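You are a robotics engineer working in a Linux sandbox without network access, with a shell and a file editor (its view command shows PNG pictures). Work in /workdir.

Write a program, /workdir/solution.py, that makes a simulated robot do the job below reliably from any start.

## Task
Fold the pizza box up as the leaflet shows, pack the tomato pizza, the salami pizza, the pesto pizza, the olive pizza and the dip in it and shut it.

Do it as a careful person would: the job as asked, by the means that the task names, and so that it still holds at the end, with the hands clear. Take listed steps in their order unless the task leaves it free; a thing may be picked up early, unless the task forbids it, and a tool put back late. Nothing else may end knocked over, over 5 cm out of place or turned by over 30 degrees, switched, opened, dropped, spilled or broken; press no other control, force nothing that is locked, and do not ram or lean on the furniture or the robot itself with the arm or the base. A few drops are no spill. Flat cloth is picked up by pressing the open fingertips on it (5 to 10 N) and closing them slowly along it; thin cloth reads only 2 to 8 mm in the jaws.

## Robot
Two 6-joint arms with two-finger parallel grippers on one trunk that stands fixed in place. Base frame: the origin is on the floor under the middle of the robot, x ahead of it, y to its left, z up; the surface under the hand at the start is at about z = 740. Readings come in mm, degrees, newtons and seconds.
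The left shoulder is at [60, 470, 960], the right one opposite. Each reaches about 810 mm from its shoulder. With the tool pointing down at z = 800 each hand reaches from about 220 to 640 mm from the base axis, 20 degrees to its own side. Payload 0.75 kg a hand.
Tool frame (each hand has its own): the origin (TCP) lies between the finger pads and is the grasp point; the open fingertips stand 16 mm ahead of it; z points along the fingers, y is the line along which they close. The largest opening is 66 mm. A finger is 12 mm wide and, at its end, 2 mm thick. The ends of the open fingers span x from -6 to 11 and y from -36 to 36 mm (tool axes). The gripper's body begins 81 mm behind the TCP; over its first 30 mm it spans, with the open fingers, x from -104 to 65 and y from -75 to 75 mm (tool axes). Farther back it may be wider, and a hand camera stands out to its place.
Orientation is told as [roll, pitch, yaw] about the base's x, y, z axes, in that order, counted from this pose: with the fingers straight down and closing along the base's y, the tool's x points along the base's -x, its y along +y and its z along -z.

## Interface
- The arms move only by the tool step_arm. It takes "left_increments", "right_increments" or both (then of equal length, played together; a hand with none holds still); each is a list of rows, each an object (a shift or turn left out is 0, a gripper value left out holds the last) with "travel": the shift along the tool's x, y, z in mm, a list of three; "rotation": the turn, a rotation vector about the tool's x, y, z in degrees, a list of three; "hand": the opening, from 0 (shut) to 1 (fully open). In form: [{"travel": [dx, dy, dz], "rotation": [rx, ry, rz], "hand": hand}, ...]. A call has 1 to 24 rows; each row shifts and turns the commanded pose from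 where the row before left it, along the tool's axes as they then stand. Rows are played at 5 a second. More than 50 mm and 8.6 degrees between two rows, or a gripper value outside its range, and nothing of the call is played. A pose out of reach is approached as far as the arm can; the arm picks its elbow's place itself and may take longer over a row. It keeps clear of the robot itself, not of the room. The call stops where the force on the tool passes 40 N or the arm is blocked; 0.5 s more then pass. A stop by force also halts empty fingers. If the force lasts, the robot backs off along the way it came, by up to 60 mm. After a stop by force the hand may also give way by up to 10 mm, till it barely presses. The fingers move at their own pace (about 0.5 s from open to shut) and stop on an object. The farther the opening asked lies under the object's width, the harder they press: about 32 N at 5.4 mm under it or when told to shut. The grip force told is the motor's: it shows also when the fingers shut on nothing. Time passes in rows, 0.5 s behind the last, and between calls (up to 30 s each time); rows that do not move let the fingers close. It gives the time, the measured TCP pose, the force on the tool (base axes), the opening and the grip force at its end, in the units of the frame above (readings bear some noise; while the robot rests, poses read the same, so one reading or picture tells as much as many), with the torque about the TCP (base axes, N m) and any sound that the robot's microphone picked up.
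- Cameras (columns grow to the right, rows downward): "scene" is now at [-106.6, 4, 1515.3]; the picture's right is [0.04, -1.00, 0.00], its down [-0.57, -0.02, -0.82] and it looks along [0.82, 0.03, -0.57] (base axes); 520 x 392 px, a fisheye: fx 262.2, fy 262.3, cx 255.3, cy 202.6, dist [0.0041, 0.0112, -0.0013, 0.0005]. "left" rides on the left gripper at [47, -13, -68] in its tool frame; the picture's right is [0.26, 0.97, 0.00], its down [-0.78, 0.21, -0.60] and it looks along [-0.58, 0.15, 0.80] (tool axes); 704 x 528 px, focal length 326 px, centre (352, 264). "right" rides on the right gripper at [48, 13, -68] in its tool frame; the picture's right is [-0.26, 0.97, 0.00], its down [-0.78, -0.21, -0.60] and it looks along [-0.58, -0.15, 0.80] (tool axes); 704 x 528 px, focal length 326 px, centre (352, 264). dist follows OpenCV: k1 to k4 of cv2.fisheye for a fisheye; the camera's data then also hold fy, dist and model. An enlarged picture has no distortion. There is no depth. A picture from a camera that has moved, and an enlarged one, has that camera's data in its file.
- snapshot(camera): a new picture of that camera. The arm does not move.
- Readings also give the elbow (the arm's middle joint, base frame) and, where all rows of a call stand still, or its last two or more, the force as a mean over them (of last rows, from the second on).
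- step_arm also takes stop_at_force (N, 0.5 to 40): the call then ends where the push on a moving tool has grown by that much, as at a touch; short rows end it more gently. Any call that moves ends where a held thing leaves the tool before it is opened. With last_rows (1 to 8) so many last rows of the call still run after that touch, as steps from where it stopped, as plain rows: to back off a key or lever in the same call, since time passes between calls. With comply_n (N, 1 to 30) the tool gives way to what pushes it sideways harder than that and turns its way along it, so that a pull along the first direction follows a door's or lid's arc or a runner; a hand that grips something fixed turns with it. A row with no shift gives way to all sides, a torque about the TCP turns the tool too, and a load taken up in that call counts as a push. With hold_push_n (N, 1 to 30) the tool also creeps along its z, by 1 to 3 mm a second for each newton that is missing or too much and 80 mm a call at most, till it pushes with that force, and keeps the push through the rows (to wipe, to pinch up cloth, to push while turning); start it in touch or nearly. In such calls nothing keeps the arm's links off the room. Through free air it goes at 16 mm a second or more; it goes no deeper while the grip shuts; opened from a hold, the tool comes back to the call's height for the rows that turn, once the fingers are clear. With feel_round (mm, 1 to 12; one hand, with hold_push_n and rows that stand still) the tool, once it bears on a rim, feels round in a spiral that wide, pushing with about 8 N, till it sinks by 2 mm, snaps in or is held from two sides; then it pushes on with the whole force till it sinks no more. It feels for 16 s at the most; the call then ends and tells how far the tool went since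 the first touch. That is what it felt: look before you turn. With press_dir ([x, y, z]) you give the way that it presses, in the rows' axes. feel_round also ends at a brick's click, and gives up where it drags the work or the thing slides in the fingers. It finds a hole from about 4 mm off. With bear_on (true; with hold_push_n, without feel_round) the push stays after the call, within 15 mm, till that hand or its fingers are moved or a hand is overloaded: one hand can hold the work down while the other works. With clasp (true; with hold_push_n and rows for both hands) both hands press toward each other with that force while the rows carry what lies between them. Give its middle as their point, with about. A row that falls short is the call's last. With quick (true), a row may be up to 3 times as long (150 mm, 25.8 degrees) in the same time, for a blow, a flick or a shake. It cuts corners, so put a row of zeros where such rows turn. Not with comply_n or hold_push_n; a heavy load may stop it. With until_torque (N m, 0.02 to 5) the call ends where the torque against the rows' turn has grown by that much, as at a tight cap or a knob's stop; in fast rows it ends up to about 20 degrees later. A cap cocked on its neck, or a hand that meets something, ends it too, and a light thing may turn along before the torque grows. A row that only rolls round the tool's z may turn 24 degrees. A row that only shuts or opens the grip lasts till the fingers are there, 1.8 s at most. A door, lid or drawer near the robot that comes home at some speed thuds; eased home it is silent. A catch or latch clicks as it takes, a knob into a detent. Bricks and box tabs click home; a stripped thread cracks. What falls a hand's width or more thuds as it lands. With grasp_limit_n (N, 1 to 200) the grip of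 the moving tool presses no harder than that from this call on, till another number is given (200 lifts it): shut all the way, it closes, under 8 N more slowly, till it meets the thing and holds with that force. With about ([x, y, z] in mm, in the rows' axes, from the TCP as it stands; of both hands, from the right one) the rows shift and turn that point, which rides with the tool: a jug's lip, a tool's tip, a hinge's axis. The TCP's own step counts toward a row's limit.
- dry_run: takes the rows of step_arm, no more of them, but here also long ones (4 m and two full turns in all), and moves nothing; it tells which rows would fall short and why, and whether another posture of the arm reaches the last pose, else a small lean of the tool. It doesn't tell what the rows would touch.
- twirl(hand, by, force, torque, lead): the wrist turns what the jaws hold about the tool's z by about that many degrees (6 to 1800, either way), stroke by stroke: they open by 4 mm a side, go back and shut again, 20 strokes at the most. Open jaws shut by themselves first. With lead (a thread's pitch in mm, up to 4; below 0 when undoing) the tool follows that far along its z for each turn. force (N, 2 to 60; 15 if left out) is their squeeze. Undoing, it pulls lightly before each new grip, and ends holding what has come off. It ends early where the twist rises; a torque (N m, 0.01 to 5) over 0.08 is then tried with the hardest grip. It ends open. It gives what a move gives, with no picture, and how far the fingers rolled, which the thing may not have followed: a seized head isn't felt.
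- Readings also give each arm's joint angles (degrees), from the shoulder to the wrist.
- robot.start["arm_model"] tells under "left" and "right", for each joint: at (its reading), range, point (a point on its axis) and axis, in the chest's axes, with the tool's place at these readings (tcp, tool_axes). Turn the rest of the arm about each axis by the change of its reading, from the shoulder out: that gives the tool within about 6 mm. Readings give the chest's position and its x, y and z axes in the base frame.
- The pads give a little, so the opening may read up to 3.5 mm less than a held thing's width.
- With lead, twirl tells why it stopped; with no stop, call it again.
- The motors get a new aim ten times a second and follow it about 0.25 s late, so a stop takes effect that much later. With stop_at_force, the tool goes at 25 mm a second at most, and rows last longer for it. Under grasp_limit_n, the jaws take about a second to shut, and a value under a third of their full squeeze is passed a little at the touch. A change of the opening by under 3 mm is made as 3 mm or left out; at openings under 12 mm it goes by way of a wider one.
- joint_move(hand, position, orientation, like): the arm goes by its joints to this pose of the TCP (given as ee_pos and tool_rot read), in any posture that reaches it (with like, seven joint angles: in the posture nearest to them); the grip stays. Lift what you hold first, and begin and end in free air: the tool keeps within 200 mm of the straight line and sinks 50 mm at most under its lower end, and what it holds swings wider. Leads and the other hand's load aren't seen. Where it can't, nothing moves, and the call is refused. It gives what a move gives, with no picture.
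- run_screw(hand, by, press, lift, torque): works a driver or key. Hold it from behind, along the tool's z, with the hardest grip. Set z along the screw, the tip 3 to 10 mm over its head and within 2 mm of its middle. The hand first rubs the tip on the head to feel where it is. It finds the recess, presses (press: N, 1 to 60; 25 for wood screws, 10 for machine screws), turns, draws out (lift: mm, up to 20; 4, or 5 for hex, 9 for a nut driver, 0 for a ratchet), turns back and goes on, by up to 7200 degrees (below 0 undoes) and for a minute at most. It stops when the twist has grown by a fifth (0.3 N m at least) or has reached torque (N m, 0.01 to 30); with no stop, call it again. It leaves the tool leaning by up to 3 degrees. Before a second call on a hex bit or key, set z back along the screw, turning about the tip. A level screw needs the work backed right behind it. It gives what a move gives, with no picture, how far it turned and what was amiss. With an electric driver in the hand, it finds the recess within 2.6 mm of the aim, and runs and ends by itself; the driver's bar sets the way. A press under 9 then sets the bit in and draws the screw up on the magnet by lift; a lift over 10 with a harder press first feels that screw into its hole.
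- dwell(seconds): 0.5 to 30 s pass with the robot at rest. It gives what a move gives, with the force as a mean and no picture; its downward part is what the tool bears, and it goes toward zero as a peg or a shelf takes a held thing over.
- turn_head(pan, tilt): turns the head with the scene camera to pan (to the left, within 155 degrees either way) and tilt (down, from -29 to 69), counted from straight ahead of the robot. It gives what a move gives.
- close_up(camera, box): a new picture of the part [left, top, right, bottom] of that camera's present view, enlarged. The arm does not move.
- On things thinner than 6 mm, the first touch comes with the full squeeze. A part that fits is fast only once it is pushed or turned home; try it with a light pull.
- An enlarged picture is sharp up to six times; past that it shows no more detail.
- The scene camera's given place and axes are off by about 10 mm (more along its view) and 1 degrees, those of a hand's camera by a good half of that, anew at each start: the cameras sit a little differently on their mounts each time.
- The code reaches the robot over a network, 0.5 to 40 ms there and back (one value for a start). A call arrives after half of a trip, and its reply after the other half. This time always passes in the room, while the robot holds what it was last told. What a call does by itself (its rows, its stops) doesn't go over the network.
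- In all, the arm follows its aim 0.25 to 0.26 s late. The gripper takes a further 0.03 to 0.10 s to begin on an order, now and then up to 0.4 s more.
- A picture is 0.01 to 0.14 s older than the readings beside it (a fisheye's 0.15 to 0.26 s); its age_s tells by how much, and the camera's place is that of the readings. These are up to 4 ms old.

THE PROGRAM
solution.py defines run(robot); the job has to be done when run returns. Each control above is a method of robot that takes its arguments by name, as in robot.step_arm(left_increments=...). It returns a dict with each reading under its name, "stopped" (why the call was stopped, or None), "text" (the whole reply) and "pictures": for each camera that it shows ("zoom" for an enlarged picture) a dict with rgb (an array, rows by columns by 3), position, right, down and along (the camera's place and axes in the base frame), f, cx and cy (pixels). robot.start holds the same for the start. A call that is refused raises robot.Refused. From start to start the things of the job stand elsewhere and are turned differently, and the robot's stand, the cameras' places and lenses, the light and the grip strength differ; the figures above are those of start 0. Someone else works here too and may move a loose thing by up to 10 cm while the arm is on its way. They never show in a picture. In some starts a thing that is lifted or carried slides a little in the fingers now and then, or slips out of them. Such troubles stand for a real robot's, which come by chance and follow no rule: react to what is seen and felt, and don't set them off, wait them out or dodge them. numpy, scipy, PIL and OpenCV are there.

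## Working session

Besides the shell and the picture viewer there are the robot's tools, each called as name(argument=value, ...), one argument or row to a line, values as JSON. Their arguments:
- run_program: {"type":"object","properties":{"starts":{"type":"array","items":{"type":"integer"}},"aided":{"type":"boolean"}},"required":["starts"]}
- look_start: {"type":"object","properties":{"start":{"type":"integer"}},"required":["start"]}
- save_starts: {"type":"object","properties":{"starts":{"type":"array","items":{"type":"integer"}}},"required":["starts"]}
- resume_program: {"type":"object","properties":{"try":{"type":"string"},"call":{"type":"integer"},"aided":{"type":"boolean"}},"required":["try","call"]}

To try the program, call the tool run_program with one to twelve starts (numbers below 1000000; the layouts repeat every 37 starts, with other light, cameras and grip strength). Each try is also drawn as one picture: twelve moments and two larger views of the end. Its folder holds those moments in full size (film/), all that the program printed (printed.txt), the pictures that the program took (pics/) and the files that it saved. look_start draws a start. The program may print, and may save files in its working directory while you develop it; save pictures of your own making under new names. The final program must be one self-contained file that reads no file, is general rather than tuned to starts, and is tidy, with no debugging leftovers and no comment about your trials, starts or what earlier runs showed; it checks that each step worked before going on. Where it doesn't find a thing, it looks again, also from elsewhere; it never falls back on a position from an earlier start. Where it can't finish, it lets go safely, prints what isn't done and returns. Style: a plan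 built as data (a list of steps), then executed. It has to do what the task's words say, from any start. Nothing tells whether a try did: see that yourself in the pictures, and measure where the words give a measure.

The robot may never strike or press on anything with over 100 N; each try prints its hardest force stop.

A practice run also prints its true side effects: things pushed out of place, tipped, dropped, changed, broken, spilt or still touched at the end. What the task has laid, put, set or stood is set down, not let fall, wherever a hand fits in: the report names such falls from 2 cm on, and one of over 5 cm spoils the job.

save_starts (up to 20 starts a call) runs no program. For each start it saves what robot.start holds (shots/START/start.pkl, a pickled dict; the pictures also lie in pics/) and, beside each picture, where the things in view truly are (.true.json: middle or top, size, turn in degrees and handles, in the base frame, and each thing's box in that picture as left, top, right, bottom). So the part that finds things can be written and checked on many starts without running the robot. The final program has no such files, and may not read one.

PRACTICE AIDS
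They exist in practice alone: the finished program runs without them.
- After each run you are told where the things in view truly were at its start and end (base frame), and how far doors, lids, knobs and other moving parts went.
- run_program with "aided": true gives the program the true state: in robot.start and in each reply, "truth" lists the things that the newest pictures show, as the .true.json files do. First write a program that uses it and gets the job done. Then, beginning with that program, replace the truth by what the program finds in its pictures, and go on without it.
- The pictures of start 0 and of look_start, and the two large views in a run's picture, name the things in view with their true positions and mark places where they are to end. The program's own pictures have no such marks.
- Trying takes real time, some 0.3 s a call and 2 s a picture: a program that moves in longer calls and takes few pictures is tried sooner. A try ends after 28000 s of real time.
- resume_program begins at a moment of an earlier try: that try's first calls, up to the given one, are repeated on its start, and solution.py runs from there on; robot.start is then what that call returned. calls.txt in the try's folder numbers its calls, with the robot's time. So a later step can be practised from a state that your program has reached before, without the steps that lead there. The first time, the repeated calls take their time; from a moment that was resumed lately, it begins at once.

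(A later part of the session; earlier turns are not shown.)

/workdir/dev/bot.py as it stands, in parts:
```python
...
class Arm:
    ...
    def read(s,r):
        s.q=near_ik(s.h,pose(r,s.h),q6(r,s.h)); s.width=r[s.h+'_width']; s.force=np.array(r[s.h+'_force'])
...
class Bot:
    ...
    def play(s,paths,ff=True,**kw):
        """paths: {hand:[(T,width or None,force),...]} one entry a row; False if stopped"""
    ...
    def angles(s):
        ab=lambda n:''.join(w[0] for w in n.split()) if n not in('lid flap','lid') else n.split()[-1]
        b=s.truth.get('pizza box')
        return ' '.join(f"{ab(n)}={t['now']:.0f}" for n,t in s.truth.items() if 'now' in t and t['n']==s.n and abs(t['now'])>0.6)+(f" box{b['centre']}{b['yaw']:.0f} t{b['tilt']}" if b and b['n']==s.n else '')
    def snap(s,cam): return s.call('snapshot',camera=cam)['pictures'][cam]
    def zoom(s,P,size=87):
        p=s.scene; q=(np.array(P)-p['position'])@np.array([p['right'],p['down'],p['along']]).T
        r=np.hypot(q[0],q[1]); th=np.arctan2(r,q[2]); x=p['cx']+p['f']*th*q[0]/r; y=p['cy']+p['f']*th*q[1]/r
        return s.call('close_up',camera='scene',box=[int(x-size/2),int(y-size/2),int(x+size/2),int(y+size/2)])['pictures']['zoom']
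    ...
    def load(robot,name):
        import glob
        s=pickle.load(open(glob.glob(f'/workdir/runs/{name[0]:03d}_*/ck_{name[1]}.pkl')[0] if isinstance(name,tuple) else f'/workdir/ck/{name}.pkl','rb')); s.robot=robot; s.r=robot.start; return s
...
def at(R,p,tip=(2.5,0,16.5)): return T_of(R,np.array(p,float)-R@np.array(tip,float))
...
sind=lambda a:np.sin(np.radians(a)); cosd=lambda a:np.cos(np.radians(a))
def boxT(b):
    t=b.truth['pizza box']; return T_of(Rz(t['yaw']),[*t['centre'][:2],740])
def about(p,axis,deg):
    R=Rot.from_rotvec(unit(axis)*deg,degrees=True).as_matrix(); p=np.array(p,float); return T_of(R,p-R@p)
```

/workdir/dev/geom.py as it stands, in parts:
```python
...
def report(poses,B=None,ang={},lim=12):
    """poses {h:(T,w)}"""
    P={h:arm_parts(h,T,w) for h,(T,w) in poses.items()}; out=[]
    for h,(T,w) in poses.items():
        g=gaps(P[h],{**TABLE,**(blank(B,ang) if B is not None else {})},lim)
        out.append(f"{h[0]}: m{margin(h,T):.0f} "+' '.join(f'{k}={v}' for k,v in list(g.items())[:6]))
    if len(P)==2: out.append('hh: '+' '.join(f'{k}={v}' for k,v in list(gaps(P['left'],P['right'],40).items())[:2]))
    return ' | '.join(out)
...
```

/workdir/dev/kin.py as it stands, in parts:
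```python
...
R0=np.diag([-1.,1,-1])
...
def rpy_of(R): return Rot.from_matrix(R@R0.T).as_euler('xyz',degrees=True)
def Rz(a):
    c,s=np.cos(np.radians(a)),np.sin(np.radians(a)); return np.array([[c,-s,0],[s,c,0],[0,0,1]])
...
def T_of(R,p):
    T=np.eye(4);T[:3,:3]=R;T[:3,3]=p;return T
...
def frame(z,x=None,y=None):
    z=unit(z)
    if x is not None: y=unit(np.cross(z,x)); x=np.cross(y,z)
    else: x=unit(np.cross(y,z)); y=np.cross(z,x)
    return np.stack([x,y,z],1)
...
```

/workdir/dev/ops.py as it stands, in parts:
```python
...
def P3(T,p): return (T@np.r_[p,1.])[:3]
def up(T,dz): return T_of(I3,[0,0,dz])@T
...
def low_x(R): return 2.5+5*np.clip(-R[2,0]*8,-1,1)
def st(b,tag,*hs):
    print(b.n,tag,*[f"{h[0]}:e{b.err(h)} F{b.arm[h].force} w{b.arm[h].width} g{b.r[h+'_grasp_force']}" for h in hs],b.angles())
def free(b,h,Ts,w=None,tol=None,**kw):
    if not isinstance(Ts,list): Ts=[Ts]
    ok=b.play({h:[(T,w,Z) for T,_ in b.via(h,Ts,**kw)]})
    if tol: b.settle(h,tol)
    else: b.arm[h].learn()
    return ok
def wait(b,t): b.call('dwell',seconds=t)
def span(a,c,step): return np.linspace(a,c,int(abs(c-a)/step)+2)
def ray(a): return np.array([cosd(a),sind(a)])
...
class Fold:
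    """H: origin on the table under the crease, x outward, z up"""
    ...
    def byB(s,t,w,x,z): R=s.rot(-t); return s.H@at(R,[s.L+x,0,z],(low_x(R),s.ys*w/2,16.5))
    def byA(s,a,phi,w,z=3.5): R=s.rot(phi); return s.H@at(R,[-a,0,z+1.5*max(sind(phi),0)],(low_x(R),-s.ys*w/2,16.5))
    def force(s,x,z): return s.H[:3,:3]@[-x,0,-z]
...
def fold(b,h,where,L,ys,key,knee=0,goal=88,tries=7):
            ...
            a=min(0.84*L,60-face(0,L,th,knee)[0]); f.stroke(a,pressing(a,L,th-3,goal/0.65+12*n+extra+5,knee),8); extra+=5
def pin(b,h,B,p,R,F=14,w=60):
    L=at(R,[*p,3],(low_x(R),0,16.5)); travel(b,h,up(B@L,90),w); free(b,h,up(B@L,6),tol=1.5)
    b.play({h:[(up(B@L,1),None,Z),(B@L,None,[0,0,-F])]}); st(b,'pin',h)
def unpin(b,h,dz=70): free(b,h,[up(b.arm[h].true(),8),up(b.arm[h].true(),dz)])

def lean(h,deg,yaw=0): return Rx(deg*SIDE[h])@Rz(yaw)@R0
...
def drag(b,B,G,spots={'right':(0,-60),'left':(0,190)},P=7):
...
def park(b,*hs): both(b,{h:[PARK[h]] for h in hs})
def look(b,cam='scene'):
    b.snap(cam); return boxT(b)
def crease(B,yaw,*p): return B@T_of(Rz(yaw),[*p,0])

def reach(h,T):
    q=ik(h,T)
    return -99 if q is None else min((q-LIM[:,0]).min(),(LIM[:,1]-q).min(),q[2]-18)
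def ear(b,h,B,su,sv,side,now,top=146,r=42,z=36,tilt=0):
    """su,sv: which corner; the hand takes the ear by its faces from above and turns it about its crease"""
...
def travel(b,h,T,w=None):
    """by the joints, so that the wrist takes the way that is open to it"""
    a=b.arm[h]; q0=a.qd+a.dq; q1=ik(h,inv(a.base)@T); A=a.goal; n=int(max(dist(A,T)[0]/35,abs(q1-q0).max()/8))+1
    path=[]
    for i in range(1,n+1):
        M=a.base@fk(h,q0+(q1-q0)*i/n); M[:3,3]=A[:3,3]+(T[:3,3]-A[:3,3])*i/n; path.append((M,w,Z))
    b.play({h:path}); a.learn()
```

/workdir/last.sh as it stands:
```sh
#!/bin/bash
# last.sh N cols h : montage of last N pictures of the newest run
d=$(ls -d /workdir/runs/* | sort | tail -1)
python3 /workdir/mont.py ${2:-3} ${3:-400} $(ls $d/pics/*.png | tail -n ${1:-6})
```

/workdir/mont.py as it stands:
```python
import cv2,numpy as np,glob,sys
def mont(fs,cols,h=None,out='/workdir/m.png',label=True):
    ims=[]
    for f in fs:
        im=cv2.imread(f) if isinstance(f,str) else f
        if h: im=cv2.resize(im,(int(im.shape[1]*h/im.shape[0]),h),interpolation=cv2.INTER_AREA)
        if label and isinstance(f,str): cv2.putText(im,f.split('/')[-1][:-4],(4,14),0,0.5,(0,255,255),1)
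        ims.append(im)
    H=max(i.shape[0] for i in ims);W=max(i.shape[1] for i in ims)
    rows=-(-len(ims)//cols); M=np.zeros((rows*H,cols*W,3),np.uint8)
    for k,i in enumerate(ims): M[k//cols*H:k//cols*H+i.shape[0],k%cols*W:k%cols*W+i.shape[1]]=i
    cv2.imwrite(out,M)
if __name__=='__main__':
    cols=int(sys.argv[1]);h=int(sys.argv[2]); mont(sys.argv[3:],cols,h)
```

View /workdir/m.png

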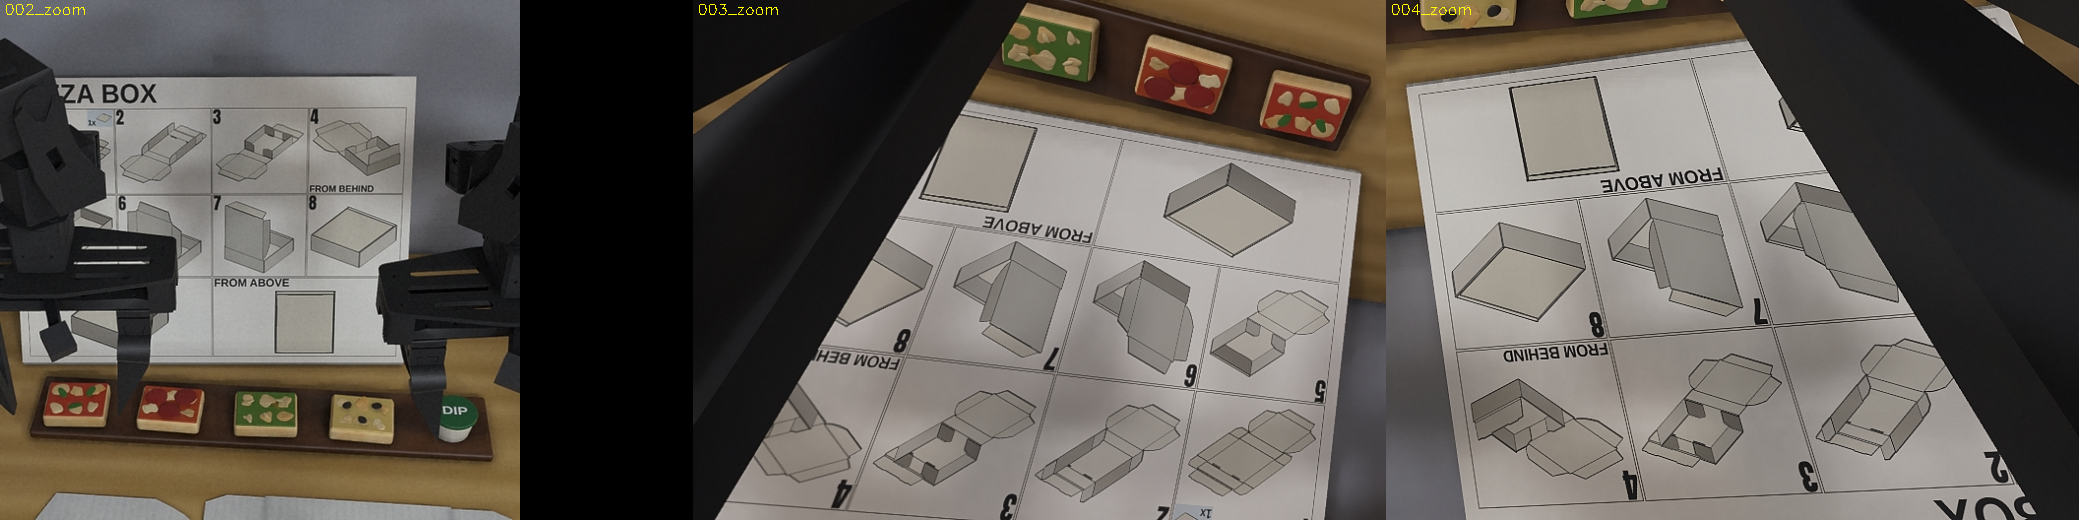

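```bash
cd /workdir; python3 - <<'E'
import re
s=open('dev/ops.py').read()
s=s.replace("def pin(b,h,B,p,R,F=14,w=60):","def pin(b,h,B,p,R,F=14,w=0):")
open('dev/ops.py','w').write(s)
E
cat > t1.py <<'E'
import sys; sys.path.insert(0,'dev')
from ops import *
import geom
B=T_of(Rz(-3),[391,-43,740])
ang=dict(rs=87,ls=81,rfe=84,lfe=86)
for su,side in((1,87),(-1,81)):
  for p,R in (((0,-40),lean('right',25)),((0,-120),lean('right',25)),((0,-40),lean('right',35))):
    sv=1
    S=B@about([su*86.5,0,1.5],[0,-su,0],side); hinge=lambda a:S@about([0,sv*88.3,1.5],[sv,0,0],a)
    Tp=B@at(R,[*p,3],(low_x(R),0,16.5))
    for f in (1,-1):
        L=at(frame([-su,0,0],y=[0,0,f]),[su*(86.5+36),sv*(88.3+42),1.5])
        m=min(reach('left',hinge(a)@L) for a in span(0,146,10))
        if m>0:
            print(su,p,f,round(m),[geom.report({'left':(hinge(a)@L,3),'right':(Tp,0)},B,ang).split('|')[1:] for a in (60,146)])
E
python3 t1.py
```

```text
-1 (0, -40) 1 4 [[' r: m31 tip-/base=-0.6 tip+/base=0.0 tip-/table=2.4 tip+/table=3.0 fin-/rfe=5.0 fin-/lfe=8.1 ', ' hh: '], [' r: m31 tip-/base=-0.6 tip+/base=0.0 tip-/table=2.4 tip+/table=3.0 fin-/rfe=5.0 fin-/lfe=8.1 ', ' hh: cam/rail=21.3']]
-1 (0, -40) -1 20 [[' r: m31 tip-/base=-0.6 tip+/base=0.0 tip-/table=2.4 tip+/table=3.0 fin-/rfe=5.0 fin-/lfe=8.1 ', ' hh: '], [' r: m31 tip-/base=-0.6 tip+/base=0.0 tip-/table=2.4 tip+/table=3.0 fin-/rfe=5.0 fin-/lfe=8.1 ', ' hh: dummy/rail=12.2 dummy/motor=17.2']]
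-1 (0, -120) 1 4 [[' r: m38 tip-/fw=-0.6 tip+/fw=0.0 tip-/table=2.4 tip+/table=3.0 tip-/wt=9.5 ', ' hh: '], [' r: m38 tip-/fw=-0.6 tip+/fw=0.0 tip-/table=2.4 tip+/table=3.0 tip-/wt=9.5 ', ' hh: ']]
-1 (0, -120) -1 20 [[' r: m38 tip-/fw=-0.6 tip+/fw=0.0 tip-/table=2.4 tip+/table=3.0 tip-/wt=9.5 ', ' hh: '], [' r: m38 tip-/fw=-0.6 tip+/fw=0.0 tip-/table=2.4 tip+/table=3.0 tip-/wt=9.5 ', ' hh: ']]
-1 (0, -40) 1 4 [[' r: m31 tip-/base=-0.9 fin-/rfe=-0.9 tip+/base=0.0 tip-/table=2.1 tip+/table=3.0 tip-/rfe=6.0 ', ' hh: '], [' r: m31 tip-/base=-0.9 fin-/rfe=-0.9 tip+/base=0.0 tip-/table=2.1 tip+/table=3.0 tip-/rfe=6.0 ', ' hh: cam/rail=33.5']]
-1 (0, -40) -1 20 [[' r: m31 tip-/base=-0.9 fin-/rfe=-0.9 tip+/base=0.0 tip-/table=2.1 tip+/table=3.0 tip-/rfe=6.0 ', ' hh: '], [' r: m31 tip-/base=-0.9 fin-/rfe=-0.9 tip+/base=0.0 tip-/table=2.1 tip+/table=3.0 tip-/rfe=6.0 ', ' hh: dummy/rail=12.8 dummy/motor=35.5']]
```

```bash
cd /workdir; cat > solution.py <<'E'
import sys
sys.path.insert(0,'/workdir/dev')
from ops import *
def run(robot):
    b=Bot.load(robot,(38,195))
    unpin(b,'left'); free(b,'right',up(b.arm['right'].goal,30)); travel(b,'right',T_of(lean('right',15),[390,-160,860]))
    drag(b,look(b),T_of(Rz(0),[325,-20,740]),{'right':(0,-120),'left':(0,190)})
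    B=look(b)
    pin(b,'right',B,(0,-30),lean('right',20))
    ear(b,'left',B,1,1,87,-10)
    ear(b,'left',look(b),-1,1,81,0)
    unpin(b,'right'); park(b,'left','right')
    b.zoom(P3(look(b),[0,0,30]),130); print(b.angles())
E
```

```text
(no output)
```

resume_program(
  try="runs/038_start0",
  call=195,
  aided=true,
)

```text
start 0: the program ran to its end; ended at 393 s after 38 calls; force stops 1, the hardest at 54 N; side effects: none; picture: runs/039_start0/film.png
truly, at the start (base frame, mm): pizza box middle [361.0, -110.0, 741.0], turned -4.0 degrees; tomato pizza middle [613.0, 162.0, 759.0], turned -91.0 degrees; pizza box inside top [361.0, -108.0, 743.0], turned -4.0 degrees; salami pizza middle [606.0, 64.0, 759.0], turned -96.0 degrees; pesto pizza middle [599.0, -34.0, 759.0], turned -92.0 degrees; olive pizza middle [592.0, -131.0, 759.0], turned -97.0 degrees; dip middle [586.0, -222.0, 763.0], turned -94.0 degrees; pizza box lid middle [378.0, 118.0, 741.0], turned to 0.0 degrees (shut 90.0, open 0.0); pizza box left lid wing middle [277.0, 129.0, 741.0], turned to 0.0 degrees (shut 90.0, open 0.0); pizza box front wall middle [352.0, -226.0, 741.0], turned to -0.0 degrees (shut 90.0, open 0.0); pizza box left side middle [250.0, -101.0, 741.0], turned to 0.0 degrees (shut 90.0, open 0.0); pizza box back wall middle [370.0, 7.0, 741.0], turned to -0.0 degrees (shut 90.0, open 0.0); pizza box left front ear middle [241.0, -218.0, 741.0], turned to -0.0 degrees (shut 90.0, open 0.0); pizza box wall top middle [350.0, -254.0, 741.0], turned to -0.0 degrees (shut 90.0, open 0.0); pizza box left back ear middle [259.0, 15.0, 741.0], turned to 0.0 degrees (shut 90.0, open 0.0); pizza box lid flap middle [387.0, 225.0, 741.0], turned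 to 0.0 degrees (shut 90.0, open 0.0)
truly, at the end (base frame, mm): pizza box middle [327.0, -19.0, 742.0], turned -1.0 degrees; tomato pizza middle [613.0, 162.0, 759.0], turned -91.0 degrees; pizza box inside top [327.0, -17.0, 743.0], turned -1.0 degrees; salami pizza middle [606.0, 64.0, 759.0], turned -96.0 degrees; pesto pizza middle [599.0, -34.0, 759.0], turned -92.0 degrees; olive pizza middle [592.0, -131.0, 759.0], turned -97.0 degrees; dip middle [586.0, -222.0, 763.0], turned -94.0 degrees; battery barrel middle [348.0, -447.0, 783.0], turned -90.0 degrees; pizza box lid flap middle [332.0, 317.0, 742.0], turned to 0.0 degrees (shut 90.0, open 0.0); pizza box lid middle [331.0, 210.0, 741.0], turned to 0.0 degrees (shut 90.0, open 0.0); pizza box left lid wing middle [229.0, 215.0, 742.0], turned to 0.2 degrees (shut 90.0, open 0.0); slim battery middle [348.0, -499.0, 769.0], turned 180.0 degrees; pizza box inner wall middle [324.0, -192.0, 742.0], turned to 0.0 degrees (shut 90.0, open 0.0); cell holder middle [348.0, -487.0, 753.0], turned -90.0 degrees; pizza box wall top middle [325.0, -164.0, 742.0], turned to 0.2 degrees (shut 90.0, open 0.0); pizza box right lid wing middle [432.0, 211.0, 742.0], turned to 0.2 degrees (shut 90.0, open 0.0)
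truly, parts that move: pizza box lid turns from 90 (shut) to 0 (open) degrees: 0 at the start, 0 to 0.1 on the way, 0 at the end; pizza box left lid wing turns from 90 (shut) to 0 (open) degrees: 0 at the start, 0 to 0.2 on the way, 0.2 at the end; pizza box front wall turns from 90 (shut) to 0 (open) degrees: -0 at the start, -0 to 0.2 on the way, 0 at the end; pizza box left side turns from 90 (shut) to 0 (open) degrees: 0 at the start, 0 to 138.3 on the way, 81.2 at the end; pizza box back wall turns from 90 (shut) to 0 (open) degrees: -0 at the start, -0.1 to 0.3 on the way, -0 at the end; pizza box left front ear turns from 90 (shut) to 0 (open) degrees: -0 at the start, -7.6 to 146.1 on the way, 85.7 at the end; pizza box wall top turns from 90 (shut) to 0 (open) degrees: -0 at the start, -0 to 0.2 on the way, 0.2 at the end; pizza box left back ear turns from 90 (shut) to 0 (open) degrees: 0 at the start, -7.6 to 146.8 on the way, 86.1 at the end
204 drag r:e[-0.  -1.3  0.7] F[ 6.3 -1.   6.9] w0.0 g24.1 l:e[-0.   3.6  0.8] F[ 4.8 -0.5  8.2] w0.0 g23.5 rfe=83 rbe=-10 box[330.0, -20.0, 742.0]-1 t0
205 drag r:e[-0.6 -1.4  0.5] F[ 3.5 -3.5  6. ] w0.0 g25.0 l:e[-0.3  3.   0.9] F[0.1 6.1 4.7] w0.0 g24.2 rfe=83 rbe=-10 box[330.0, -19.0, 742.0]-1 t0
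206 drag r:e[-5.7  3.7  1.2] F[-1.1 -1.4  0.3] w0.0 g25.0 l:e[-3.7 -2.6  1.9] F[-2.4  1.5 -0.7] w0.0 g23.8 rfe=83 rbe=-10 box[328.0, -17.0, 742.0]-1 t0
212 pin r:e[-1.1 -2.1  0.8] F[ 0.1 -0.9 30. ] w0.0 g24.4 ls=81 rfe=83 rs=87 rbe=-10 box[328.0, -17.0, 741.0]-1 t0
ear margin 18.181564476113174
215 grip l:e[-1.3  0.2 -2.4] F[1.1 0.9 2.8] w2.1 g19.7 ls=81 rfe=83 rs=87 rbe=-9 box[328.0, -17.0, 741.0]-1 t0
217 top l:e[ 1.1  0.7 -2.4] F[-6.1  5.   1.7] w2.1 g19.8 ls=81 rfe=83 rs=87 rbe=147 box[328.0, -17.0, 741.0]-1 t0
219 ear l:e[ 0.8  1.7 -0.8] F[-0.7 -1.1 -2.1] w18.1 g0.0 ls=81 rfe=83 rs=87 rbe=86 box[328.0, -17.0, 741.0]-1 t0
ear margin 13.707802226552133
224 grip l:e[ 0.3 -0.9 -1. ] F[ 0.7  2.9 -0.5] w2.0 g31.7 ls=81 rs=87 rbe=86 box[328.0, -17.0, 741.0]-1 t0
226 top l:e[-0.8  1.5 -1. ] F[-2.3  6.7  3.4] w2.1 g20.5 ls=81 lbe=147 rs=87 rbe=86 box[328.0, -17.0, 741.0]-1 t0
228 ear l:e[-1.  -1.1 -0.4] F[ 0.1 -0.5 -1.4] w17.8 g0.0 ls=81 lbe=86 rs=87 rbe=86 box[328.0, -17.0, 741.0]-1 t0
 box[327.0, -19.0, 742.0]-1 t0
```

```bash
cd /workdir; ./last.sh 1 1 520; ls runs/039_start0/ck_*; tail -3 runs/039_start0/calls.txt
```

```text
runs/039_start0/ck_199.pkl
runs/039_start0/ck_208.pkl
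runs/039_start0/ck_220.pkl
runs/039_start0/ck_232.pkl
231 392.7 s step_arm
232 392.7 s snapshot
233 392.8 s close_up
```

View /workdir/m.png

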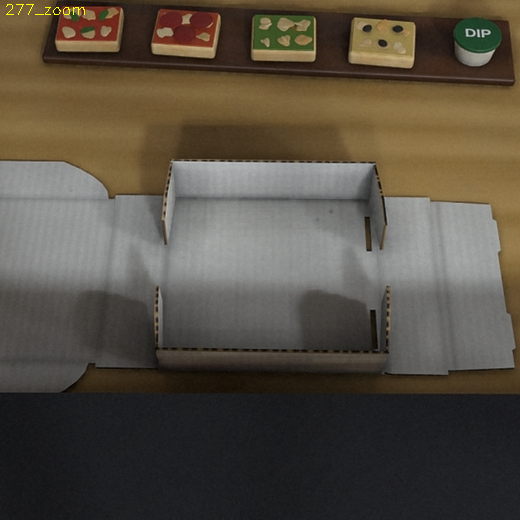

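```bash
cd /workdir; cat >> dev/ops.py <<'E'

def inner_point(psi,r):
    """outer face of the inner wall, r from its crease, the front wall upright; psi: the sum of the two upper creases"""
    return np.array([0,51.6])+6.6*ray(90+psi/2)+r*ray(90+psi)+1.5*ray(psi)
def front(b,h,B,total,r=29,zB=37,t0=47):
    f=Fold(b,h,crease(B,-90,0,-91.7),0,-1); T=f.byB
    travel(b,h,T(t0,66,62,70),66); free(b,h,T(t0,66,62,5),tol=1,step=12)
    b.play({h:[(T(t0,66,x,z),None,f.force(0,F)) for x,z,F in((62,2,0),(61,0.5,1),(57,0.5,2),(53,0.5,2))]}); st(b,'under',h,'left')
    pts=[(51,1),(48,4),(44,8),(38,14),(32,20)]+[tuple(zB*ray(a)+1.5*ray(a-90)+[0,1.5]) for a in span(45,90,9)]
    b.play({h:[(T(t0,66,x,z),None,f.force(6*z/zB,0)) for x,z in pts]}); st(b,'raised',h,'left')
    path=[]
    for psi in span(total-10,182,8):
        A=inner_point(psi,r); t=float(np.clip(np.degrees(np.arctan2(A[1]-zB,1.5-A[0])),-4,t0)); w=(1.5-A[0])/cosd(t); path.append((t,w,A[1]-w*sind(t)))
    return f,path
E
cat > solution.py <<'E'
import sys
sys.path.insert(0,'/workdir/dev')
from ops import *
def run(robot):
    b=Bot.load(robot,(39,232))
    travel(b,'right',T_of(R0,[327,-170,880]))
    fold(b,'right',(-90,0,-141.8),54.6,-1,'inner wall',knee=6.6,goal=72)
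    b.zoom(P3(look(b),[0,0,30]),130); print(b.angles())
E
cat > t1.py <<'E'
import sys; sys.path.insert(0,'dev')
from ops import *
import geom
B=T_of(Rz(-1),[327,-19,740])
ang=dict(rs=87,ls=81,rfe=84,lfe=86,rbe=86,lbe=86)
class FB: arm={'right':None}
f=Fold(FB,'right',crease(B,-90,0,-141.8),54.6,-1,6.6)
print(rpy_of(f.byA(3,0,60)[:3,:3]))
for a,phi,w in ((9,0,60),(7,48,45),(3,50,20),(45,49,22)): print(geom.report({'right':(f.byA(a,phi,w),w)},B,ang))
f=Fold(FB,'right',crease(B,-90,0,-91.7),0,-1)
R=lean('left',20); Tp=B@at(R,[0,40,3],(low_x(R),0,16.5))
for t,w,x,z in ((47,66,62,0.5),(47,66,1.5,37),(-4,10,1.5,22)): print(geom.report({'right':(f.byB(t,w,x,z),w),'left':(Tp,0)},B,ang))
for psi in span(60,182,10):
    A=inner_point(psi,29); t=float(np.clip(np.degrees(np.arctan2(A[1]-37,1.5-A[0])),-4,47)); w=(1.5-A[0])/cosd(t); print(round(psi),A,round(t),round(w),round(A[1]-w*sind(t)))
E
python3 t1.py
```

```text
[ 0.  0. -1.]
r: m40 tip+/fw=0.5 tip-/iw=0.5 tip+/table=3.5 tip-/table=3.5 tip+/wt=8.9
r: m13 tip+/fw=0.5 fin+/rfe=2.6 tip+/table=3.5 tip+/rfe=5.4 tip+/wt=7.0 fin+/lfe=7.3
r: m9 tip+/fw=0.5 fin+/rfe=2.1 tip+/wt=3.0 tip+/table=3.5 tip+/rfe=5.2 fin+/lfe=6.8
r: m1 tip+/fw=0.5 tip+/base=1.4 tip+/table=3.5 tip-/rfe=10.0
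r: m40 tip-/iw=-1.5 tip-/table=-0.6 tip-/wt=5.3 tip-/fw=8.2 | l: m29 tip+/base=-0.5 tip-/base=0.0 tip+/table=2.5 tip-/table=3.0 tip+/rbe=8.8 fin+/rbe=8.8 | hh: 
r: m44  | l: m29 tip+/base=-0.5 tip-/base=0.0 tip+/table=2.5 tip-/table=3.0 tip+/rbe=8.8 fin+/rbe=8.8 | hh: 
r: m33  | l: m29 tip+/base=-0.5 tip-/base=0.0 tip+/table=2.5 tip-/table=3.0 tip+/rbe=8.8 fin+/rbe=8.8 | hh: rail/rail=4.7
60 [-27.7  73.1] 47 43 42
69 [-30.4  68.6] 45 45 37
79 [-32.3  63.8] 38 43 37
88 [-33.5  58.8] 32 41 37
98 [-33.9  53.6] 25 39 37
107 [-33.5  48.5] 18 37 37
116 [-32.3  43.6] 11 34 37
126 [-30.3  38.9] 3 32 37
135 [-27.6  34.6] -4 29 37
144 [-24.4  30.9] -4 26 33
154 [-20.6  27.7] -4 22 29
163 [-16.3  25.2] -4 18 26
173 [-11.8  23.5] -4 13 24
182 [-7.1 22.5] -4 9 23
```

resume_program(
  try="runs/039_start0",
  call=232,
  aided=true,
)

```text
start 0: the program crashed; ended at 474 s after 49 calls; force stops 0; side effects: supper box front is still touched; supper box inner is still touched; picture: runs/040_start0/film.png
truly, at the start (base frame, mm): pizza box middle [361.0, -110.0, 741.0], turned -4.0 degrees; tomato pizza middle [613.0, 162.0, 759.0], turned -91.0 degrees; pizza box inside top [361.0, -108.0, 743.0], turned -4.0 degrees; salami pizza middle [606.0, 64.0, 759.0], turned -96.0 degrees; pesto pizza middle [599.0, -34.0, 759.0], turned -92.0 degrees; olive pizza middle [592.0, -131.0, 759.0], turned -97.0 degrees; dip middle [586.0, -222.0, 763.0], turned -94.0 degrees; pizza box lid middle [378.0, 118.0, 741.0], turned to 0.0 degrees (shut 90.0, open 0.0); pizza box left lid wing middle [277.0, 129.0, 741.0], turned to 0.0 degrees (shut 90.0, open 0.0); pizza box front wall middle [352.0, -226.0, 741.0], turned to -0.0 degrees (shut 90.0, open 0.0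); pizza box left side middle [250.0, -101.0, 741.0], turned to 0.0 degrees (shut 90.0, open 0.0); pizza box back wall middle [370.0, 7.0, 741.0], turned to -0.0 degrees (shut 90.0, open 0.0); pizza box left front ear middle [241.0, -218.0, 741.0], turned to -0.0 degrees (shut 90.0, open 0.0); pizza box wall top middle [350.0, -254.0, 741.0], turned to -0.0 degrees (shut 90.0, open 0.0); pizza box left back ear middle [259.0, 15.0, 741.0], turned to 0.0 degrees (shut 90.0, open 0.0); pizza box lid flap middle [387.0, 225.0, 741.0], turned to 0.0 degrees (shut 90.0, open 0.0)
truly, at the end (base frame, mm): pizza box middle [329.0, 10.0, 742.0], turned -1.0 degrees; tomato pizza middle [613.0, 162.0, 759.0], turned -91.0 degrees; pizza box inside top [329.0, 12.0, 743.0], turned -1.0 degrees; salami pizza middle [606.0, 64.0, 759.0], turned -96.0 degrees; pesto pizza middle [599.0, -34.0, 759.0], turned -92.0 degrees; olive pizza middle [592.0, -131.0, 759.0], turned -97.0 degrees; dip middle [586.0, -222.0, 763.0], turned -94.0 degrees; pizza box inner wall middle [327.0, -127.0, 765.0], turned to 104.3 degrees (shut 90.0, open 0.0); pizza box front wall middle [328.0, -106.0, 741.0], turned to -0.0 degrees (shut 90.0, open 0.0); pizza box wall top middle [327.0, -135.0, 742.0], turned to 10.9 degrees (shut 90.0, open 0.0); pizza box right front ear middle [387.0, -82.0, 768.0], turned to 82.9 degrees (shut 90.0, open 0.0); pizza box left front ear middle [266.0, -80.0, 771.0], turned to 85.1 degrees (shut 90.0, open 0.0); pizza box right side middle [417.0, 9.0, 767.0], turned to 86.5 degrees (shut 90.0, open 0.0); pizza box left side middle [238.0, 11.0, 766.0], turned to 81.2 degrees (shut 90.0, open 0.0); pizza box right back ear middle [390.0, 100.0, 768.0], turned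 to 85.7 degrees (shut 90.0, open 0.0); pizza box lid flap middle [332.0, 345.0, 742.0], turned to 0.0 degrees (shut 90.0, open 0.0)
truly, parts that move: pizza box lid turns from 90 (shut) to 0 (open) degrees: 0 at the start, 0 to 0.1 on the way, 0 at the end; pizza box left lid wing turns from 90 (shut) to 0 (open) degrees: 0 at the start, 0 to 0.2 on the way, 0.2 at the end; pizza box front wall turns from 90 (shut) to 0 (open) degrees: -0 at the start, -1.3 to 0.1 on the way, -0 at the end; pizza box left side turns from 90 (shut) to 0 (open) degrees: 0 at the start, 0 to 81.2 on the way, 81.2 at the end; pizza box back wall turns from 90 (shut) to 0 (open) degrees: -0 at the start, -0 to -0 on the way, -0 at the end; pizza box left front ear turns from 90 (shut) to 0 (open) degrees: -0 at the start, -0 to 85.7 on the way, 85.1 at the end; pizza box wall top turns from 90 (shut) to 0 (open) degrees: -0 at the start, -0 to 16.3 on the way, 10.9 at the end; pizza box left back ear turns from 90 (shut) to 0 (open) degrees: 0 at the start, -0.2 to 146.8 on the way, 86.1 at the end
.0, -3.0, 742.0]-1 t0
264 roll w57 g9 F5,21 21|w54 g8 F7,23 41|w48 g9 F9,24 70|w48 g9 F9,24 70
268 ANGLE inner wall 41.699999999999996 fw=-1 ls=81 lfe=85 wt=2 iw=40 rfe=83 rs=87 box[329.0, 10.0, 742.0]-1 t0
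273 top A [-0.4 -0.7  4.4] F [ 5.9 -3.1 18.5] w 21.3 g 0.1 ls=81 lfe=85 wt=12 iw=107 rfe=83 rs=86 rbe=86 box[328.0, 7.0, 742.0]-1 t0
276 ANGLE inner wall 65.7 ls=81 lfe=85 wt=5 iw=61 rfe=83 rs=86 box[329.0, 12.0, 742.0]0 t0
  # 279 joint 2 at its end (1 is at the shoulder); short by 4.0 mm and 1.0 degrees)
STOPPED 279 
280 top A [-31.1   0.2   4.7] F [ 1.2  1.3 17.4] w 44.1 g 0.1 ls=81 lfe=85 wt=11 iw=104 rfe=83 rs=86 rbe=86 box[329.0, 10.0, 742.0]-1 t0
  # 281 joint 2 at its end (1 is at the shoulder); short by 8.0 mm and 1.0 degrees)
STOPPED 281 
Traceback (most recent call last):
  File "solution.py", line 7, in run
    fold(b,'right',(-90,0,-141.8),54.6,-1,'inner wall',knee=6.6,goal=72)
    ~~~~^^^^^^^^^^^^^^^^^^^^^^^^^^^^^^^^^^^^^^^^^^^^^^^^^^^^^^^^^^^^^^^^
  File "/workdir/dev/ops.py", line 95, in fold
    a=min(0.84*L,60-face(0,L,th,knee)[0]); f.stroke(a,pressing(a,L,th-3,goal/0.65+12*n+extra+5,knee),8); extra+=5
                                           ~~~~~~~~^^^^^^^^^^^^^^^^^^^^^^^^^^^^^^^^^^^^^^^^^^^^^^^^^^^^
  File "/workdir/dev/ops.py", line 81, in stroke
    s.release(a,*path[-1]); return ok
    ~~~~~~~~~^^^^^^^^^^^^^
  File "/workdir/dev/ops.py", line 77, in release
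    T=s.arm.true(); free(s.b,s.h,[up(T,6),T@shift(0,0,-70)])
                    ~~~~^^^^^^^^^^^^^^^^^^^^^^^^^^^^^^^^^^^^
  File "/workdir/dev/ops.py", line 11, in free
    ok=b.play({h:[(T,w,Z) for T,_ in b.via(h,Ts,**kw)]})
  File "/workdir/dev/bot.py", line 57, in play
    nxt[h]=(a.cmd,a.aim(T,ff,*F) if i<len(p) and T is not None else a.cmd,w)
                  ~~~~~^^^^^^^^^
  File "/workdir/dev/bot.py", line 26, in aim
    q=s.joints(T); d=q-s.qd
  File "/workdir/dev/bot.py", line 24, in joints
    def joints(s,T): return near_ik(s.h,inv(s.base)@T,s.qd+s.dq)-s.dq
                            ~~~~~~~^^^^^^^^^^^^^^^^^^^^^^^^^^^^^
  File "/workdir/dev/bot.py", line 16, in near_ik
    if q is None: raise ValueError(f'{h} out of reach {T[:3,3]}')
                  ^^^^^^^^^^^^^^^^^^^^^^^^^^^^^^^^^^^^^^^^^^^^^^^
ValueError: right out of reach [328.2 -65.7 807.3]
```

```bash
cd /workdir; python3 - <<'E'
s=open('dev/ops.py').read()
s=s[:s.index("def front(")]
s+='''def raise_front(b,h,B,total,t0=47,s=12,top=62):
    f=Fold(b,h,crease(B,-90,0,-91.7),0,-1); T=f.byB
    p=np.array([56.7,0.5])+s*ray(total)+1.5*ray(total-90); r,a0=np.hypot(*p),np.degrees(np.arctan2(p[1],p[0]))
    travel(b,h,T(t0,66,p[0]+30,80),66); free(b,h,[T(t0,66,p[0]+22,p[1]+8),T(t0,66,p[0]+5,p[1]+1.5)],step=12)
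    b.play({h:[(T(t0,66,*((r-2)*ray(a0+a)+[0,1.5])),None,f.force(3,0)) for a in span(0,top,7)]}); wait(b,2); st(b,'raised',h,'left')
    free(b,h,[T(t0,66,72,62),T(t0,66,72,12)]); st(b,'back',h)
def roll_front(b,h,B,total,r=29,zB=37,t0=47):
    f=Fold(b,h,crease(B,-90,0,-91.7),0,-1); T=f.byB
    free(b,h,T(t0,66,40,12),step=12)
    pts=[tuple(zB*ray(a)+1.5*ray(a-90)+[0,1.5]) for a in span(25,90,9)]
    b.play({h:[(T(t0,66,x,z),None,f.force(6*z/zB,0)) for x,z in pts]}); st(b,'raised',h,'left')
    path=[]
    for psi in span(total-10,182,8):
        A=inner_point(psi,r); t=float(np.clip(np.degrees(np.arctan2(A[1]-zB,1.5-A[0])),-4,t0)); w=(1.5-A[0])/cosd(t); path.append((t,w,A[1]-w*sind(t)))
    path=[(t0,w,zB) for w in span(66,path[0][1],8)[1:-1]]+path
    for i in range(0,len(path),4):
        b.play({h:[(T(t,w,1.5,z),w,f.force(6,3)) for t,w,z in path[i:i+4]]}); st(b,'roll',h)
    return f,path
'''
open('dev/ops.py','w').write(s)
E
cat > solution.py <<'E'
import sys
sys.path.insert(0,'/workdir/dev')
from ops import *
def run(robot):
    b=Bot.load(robot,(40,276))
    B=boxT(b)
    free(b,'right',T_of(R0,[327,-200,880]))
    pin(b,'left',B,(0,45),lean('left',20))
    raise_front(b,'right',B,66)
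    B=look(b); b.zoom(P3(B,[0,-80,30]),100)
    f,path=roll_front(b,'right',B,66)
    look(b); b.zoom(P3(B,[0,-80,30]),100); b.snap('right'); b.snap('left')
E
```

```text
(no output)
```

resume_program(
  try="runs/040_start0",
  call=276,
  aided=true,
)

```text
start 0: the program ran to its end; ended at 489 s after 24 calls; force stops 0; side effects: supper box is still touched; picture: runs/041_start0/film.png
truly, at the start (base frame, mm): pizza box middle [361.0, -110.0, 741.0], turned -4.0 degrees; tomato pizza middle [613.0, 162.0, 759.0], turned -91.0 degrees; pizza box inside top [361.0, -108.0, 743.0], turned -4.0 degrees; salami pizza middle [606.0, 64.0, 759.0], turned -96.0 degrees; pesto pizza middle [599.0, -34.0, 759.0], turned -92.0 degrees; olive pizza middle [592.0, -131.0, 759.0], turned -97.0 degrees; dip middle [586.0, -222.0, 763.0], turned -94.0 degrees; pizza box lid middle [378.0, 118.0, 741.0], turned to 0.0 degrees (shut 90.0, open 0.0); pizza box left lid wing middle [277.0, 129.0, 741.0], turned to 0.0 degrees (shut 90.0, open 0.0); pizza box front wall middle [352.0, -226.0, 741.0], turned to -0.0 degrees (shut 90.0, open 0.0); pizza box left side middle [250.0, -101.0, 741.0], turned to 0.0 degrees (shut 90.0, open 0.0); pizza box back wall middle [370.0, 7.0, 741.0], turned to -0.0 degrees (shut 90.0, open 0.0); pizza box left front ear middle [241.0, -218.0, 741.0], turned to -0.0 degrees (shut 90.0, open 0.0); pizza box wall top middle [350.0, -254.0, 741.0], turned to -0.0 degrees (shut 90.0, open 0.0); pizza box left back ear middle [259.0, 15.0, 741.0], turned to 0.0 degrees (shut 90.0, open 0.0); pizza box lid flap middle [387.0, 225.0, 741.0], turned to 0.0 degrees (shut 90.0, open 0.0)
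truly, at the end (base frame, mm): pizza box middle [329.0, 12.0, 741.0], turned 0.0 degrees; tomato pizza middle [613.0, 162.0, 759.0], turned -91.0 degrees; pizza box inside top [329.0, 14.0, 743.0], turned 0.0 degrees; salami pizza middle [606.0, 64.0, 759.0], turned -96.0 degrees; pesto pizza middle [599.0, -34.0, 759.0], turned -92.0 degrees; olive pizza middle [592.0, -131.0, 759.0], turned -97.0 degrees; dip middle [586.0, -222.0, 763.0], turned -94.0 degrees; pizza box front wall middle [328.0, -105.0, 741.0], turned to -0.0 degrees (shut 90.0, open 0.0); pizza box right front ear middle [387.0, -80.0, 768.0], turned to 82.9 degrees (shut 90.0, open 0.0); pizza box left front ear middle [266.0, -78.0, 771.0], turned to 85.1 degrees (shut 90.0, open 0.0); pizza box back wall middle [329.0, 129.0, 742.0], turned to 0.0 degrees (shut 90.0, open 0.0); pizza box right back ear middle [389.0, 102.0, 768.0], turned to 85.7 degrees (shut 90.0, open 0.0); pizza box wall top middle [328.0, -133.0, 742.0], turned to 1.8 degrees (shut 90.0, open 0.0); pizza box left back ear middle [266.0, 103.0, 770.0], turned to 85.5 degrees (shut 90.0, open 0.0); pizza box inner wall middle [327.0, -154.0, 759.0], turned to 43.4 degrees (shut 90.0, open 0.0); pizza box right side middle [417.0, 11.0, 767.0], turned to 86.5 degrees (shut 90.0, open 0.0)
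truly, parts that move: pizza box lid turns from 90 (shut) to 0 (open) degrees: 0 at the start, 0 to 0.1 on the way, 0 at the end; pizza box left lid wing turns from 90 (shut) to 0 (open) degrees: 0 at the start, 0 to 0.2 on the way, 0.2 at the end; pizza box front wall turns from 90 (shut) to 0 (open) degrees: -0 at the start, -1.3 to 0.1 on the way, -0 at the end; pizza box left side turns from 90 (shut) to 0 (open) degrees: 0 at the start, 0 to 81.2 on the way, 81.2 at the end; pizza box back wall turns from 90 (shut) to 0 (open) degrees: -0 at the start, -0 to -0 on the way, 0 at the end; pizza box left front ear turns from 90 (shut) to 0 (open) degrees: -0 at the start, -0 to 85.1 on the way, 85.1 at the end; pizza box wall top turns from 90 (shut) to 0 (open) degrees: -0 at the start, -0.7 to 16.3 on the way, 1.8 at the end; pizza box left back ear turns from 90 (shut) to 0 (open) degrees: 0 at the start, 0 to 85.5 on the way, 85.5 at the end
282 pin l:e[-0.1  0.1  0.7] F[ 2.2 -1.4 26.5] w0.0 g25.3 ls=81 lfe=85 wt=5 iw=61 rfe=83 rs=86 rbe=86 box[329.0, 12.0, 741.0]0 t0
286 raised r:e[0.  3.1 0.9] F[-2.1 -1.8  0.2] w65.8 g0.1 l:e[-0.2  0.2  0.7] F[ 3.2 -2.6 24.1] w0.0 g25.5 ls=81 lfe=85 wt=3 iw=61 rfe=83 rs=86 rbe=86 box[329.0, 12.0, 741.0]0 t0
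287 back r:e[ 3.1 -1.   1.3] F[-0.9 -1.2  3. ] w65.7 g0.1 ls=81 lfe=85 wt=-1 iw=23 rfe=83 rs=86 rbe=86 box[329.0, 12.0, 741.0]0 t0
291 raised r:e[-3.3  6.6  4.5] F[-2.  -2.2  1.5] w65.8 g0.0 l:e[-0.3  0.3  0.7] F[ 2.2 -3.4 24.5] w0.0 g25.3 ls=81 lfe=85 wt=2 lbe=86 rfe=83 rs=86 rbe=86 box[329.0, 12.0, 741.0]0 t0
292 roll r:e[-4.2  3.4 -1.8] F[ 1.4  2.5 -2.2] w40.8 g0.1 lfe=85 wt=2 lbe=86 iw=43 rfe=83 rs=86 rbe=86 box[329.0, 12.0, 741.0]0 t0
293 roll r:e[-4.2  5.   0. ] F[-2.1 -2.5  0.4] w41.9 g0.1 lfe=85 wt=2 lbe=86 iw=43 rfe=83 rs=86 rbe=86 box[329.0, 12.0, 741.0]0 t0
294 roll r:e[-4.   6.1 -0.3] F[-2.5 -3.2  0.8] w32.8 g0.1 lfe=85 wt=2 lbe=86 iw=43 rfe=83 rs=86 rbe=86 box[329.0, 12.0, 741.0]0 t0
295 roll r:e[-4.2  5.1 -1.2] F[0.3 0.3 0.3] w23.7 g0.1 lfe=85 wt=2 lbe=86 iw=43 rfe=83 rs=86 rbe=86 box[329.0, 12.0, 741.0]0 t0
296 roll r:e[-2.2  5.8 -0.9] F[ 2.8  4.5 -2. ] w8.6 g0.1 lfe=85 wt=2 lbe=86 iw=43 rfe=83 rs=86 rbe=86 box[329.0, 12.0, 741.0]0 t0
```

```bash
cd /workdir; ./last.sh 5 3 450; cat runs/041_start0/printed.txt | cut -c1-220
```

```text
282 pin l:e[-0.1  0.1  0.7] F[ 2.2 -1.4 26.5] w0.0 g25.3 ls=81 lfe=85 wt=5 iw=61 rfe=83 rs=86 rbe=86 box[329.0, 12.0, 741.0]0 t0
286 raised r:e[0.  3.1 0.9] F[-2.1 -1.8  0.2] w65.8 g0.1 l:e[-0.2  0.2  0.7] F[ 3.2 -2.6 24.1] w0.0 g25.5 ls=81 lfe=85 wt=3 iw=61 rfe=83 rs=86 rbe=86 box[329.0, 12.0, 741.0]0 t0
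287 back r:e[ 3.1 -1.   1.3] F[-0.9 -1.2  3. ] w65.7 g0.1 ls=81 lfe=85 wt=-1 iw=23 rfe=83 rs=86 rbe=86 box[329.0, 12.0, 741.0]0 t0
291 raised r:e[-3.3  6.6  4.5] F[-2.  -2.2  1.5] w65.8 g0.0 l:e[-0.3  0.3  0.7] F[ 2.2 -3.4 24.5] w0.0 g25.3 ls=81 lfe=85 wt=2 lbe=86 rfe=83 rs=86 rbe=86 box[329.0, 12.0, 741.0]0 t0
292 roll r:e[-4.2  3.4 -1.8] F[ 1.4  2.5 -2.2] w40.8 g0.1 lfe=85 wt=2 lbe=86 iw=43 rfe=83 rs=86 rbe=86 box[329.0, 12.0, 741.0]0 t0
293 roll r:e[-4.2  5.   0. ] F[-2.1 -2.5  0.4] w41.9 g0.1 lfe=85 wt=2 lbe=86 iw=43 rfe=83 rs=86 rbe=86 box[329.0, 12.0, 741.0]0 t0
294 roll r:e[-4.   6.1 -0.3] F[-2.5 -3.2  0.8] w32.8 g0.1 lfe=85 wt=2 lbe=86 iw=43 rfe=83 rs=86 rbe=86 box[329.0, 12.0, 741.0]0 t0
295 roll r:e[-4.2  5.1 -1.2] F[0.3 0.3 0.3] w23.7 g0.1 lfe=85 wt=2 lbe=86 iw=43 rfe=83 rs=86 rbe=86 box[329.0, 12.0, 741.0]0 t0
296 roll r:e[-2.2  5.8 -0.9] F[ 2.8  4.5 -2. ] w8.6 g0.1 lfe=85 wt=2 lbe=86 iw=43 rfe=83 rs=86 rbe=86 box[329.0, 12.0, 741.0]0 t0
```

View /workdir/m.png

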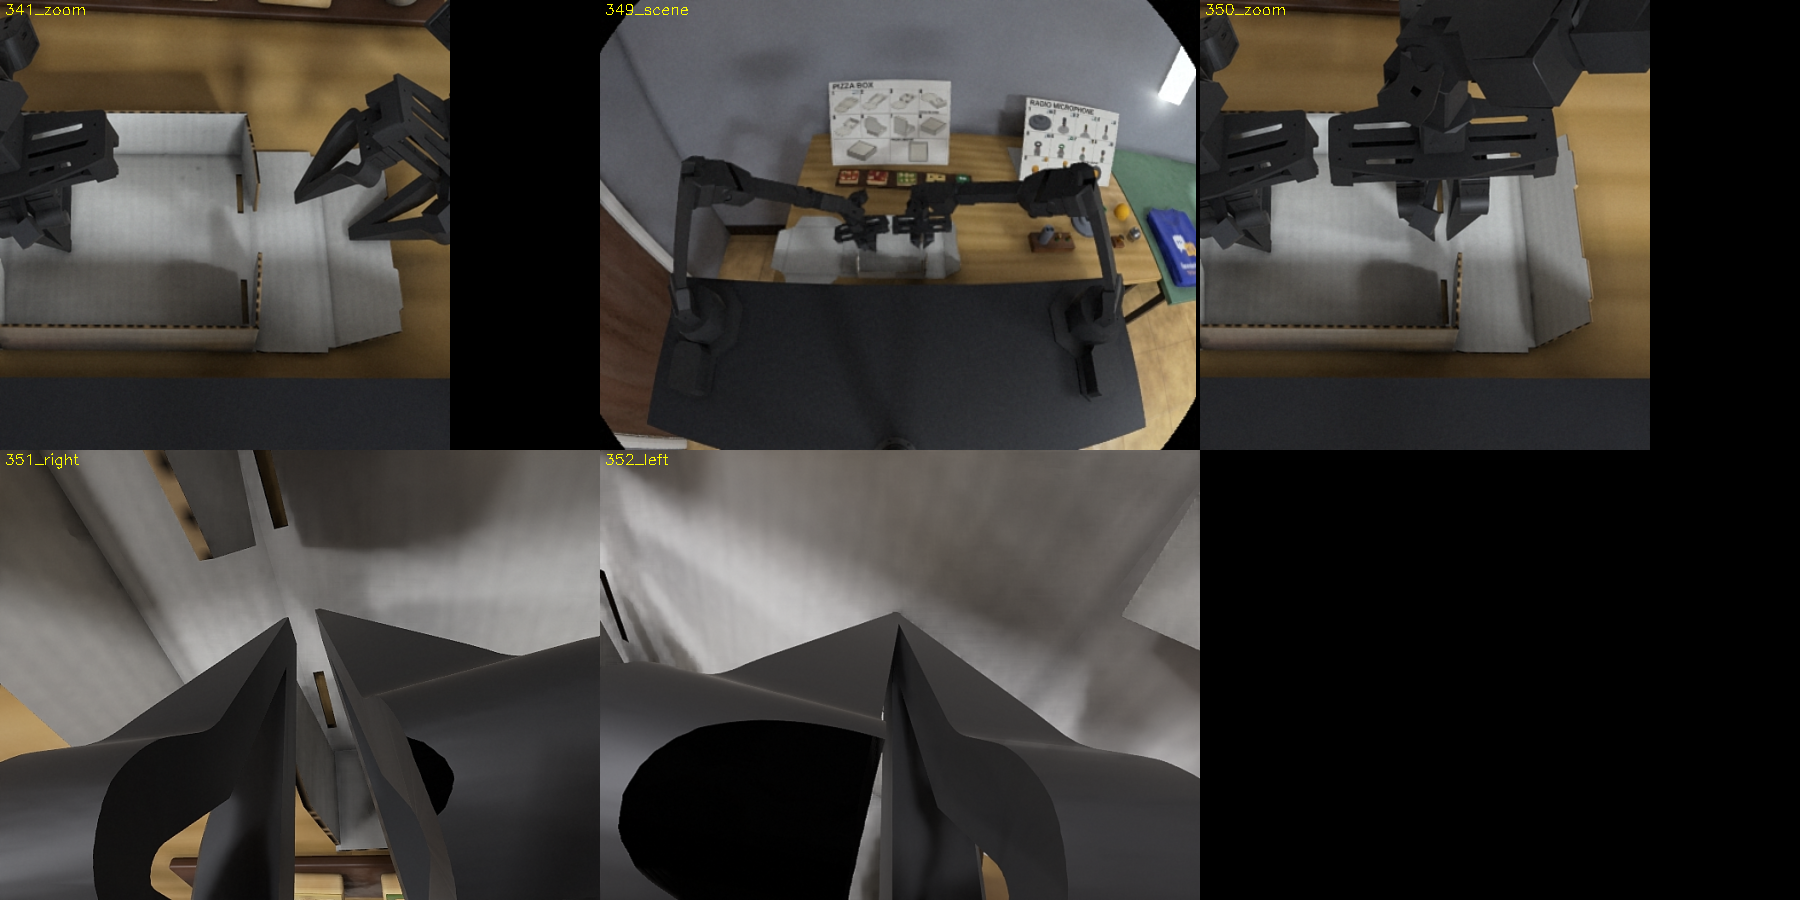

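```bash
cd /workdir; ls runs/041_start0/film; cut -c1-150 runs/041_start0/calls.txt | tail -26
```

```text
00_393s.png
01_415s.png
02_415s.png
03_438s.png
04_438s.png
05_462s.png
06_462s.png
07_478s.png
08_478s.png
09_489s.png
10_489s.png
11_489s.png
275 458.6 s step_arm
276 458.6 s snapshot
277 460.0 s step_arm
278 462.3 s step_arm
279 463.6 s step_arm
280 464.4 s step_arm
281 465.1 s step_arm
282 466.0 s step_arm
283 468.9 s step_arm
284 471.0 s step_arm
285 473.6 s step_arm
286 476.1 s dwell
287 477.8 s step_arm
288 477.8 s snapshot
289 477.9 s close_up
290 479.0 s step_arm
291 481.3 s step_arm
292 482.6 s step_arm
293 484.0 s step_arm
294 485.8 s step_arm
295 487.2 s step_arm
296 488.5 s step_arm
297 488.5 s snapshot
298 488.6 s close_up
299 488.6 s snapshot
300 488.6 s snapshot
```

```bash
cd /workdir; cat > solution.py <<'E'
import sys
sys.path.insert(0,'/workdir/dev')
from ops import *
def run(robot):
    b=Bot.load(robot,(40,276)); h='right'
    B=boxT(b)
    free(b,'right',T_of(R0,[327,-200,880]))
    pin(b,'left',B,(0,45),lean('left',20))
    t0=47; s=12; total=66
    f=Fold(b,h,crease(B,-90,0,-91.7),0,-1); T=f.byB
    p=np.array([56.7,0.5])+s*ray(total)+1.5*ray(total-90); r,a0=np.hypot(*p),np.degrees(np.arctan2(p[1],p[0]))
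    travel(b,h,T(t0,66,p[0]+30,80),66); free(b,h,[T(t0,66,p[0]+22,p[1]+8),T(t0,66,p[0]+5,p[1]+1.5)],step=12)
    look(b); b.zoom(P3(B,[0,-120,30]),87)
    for a in span(0,42,7):
        b.play({h:[(T(t0,66,*((r-2)*ray(a0+a)+[0,1.5])),None,f.force(3,0))]}); st(b,'raised',h)
        if 20<a<28 or a>40: b.zoom(P3(B,[0,-120,30]),87)
E
```

```text
(no output)
```

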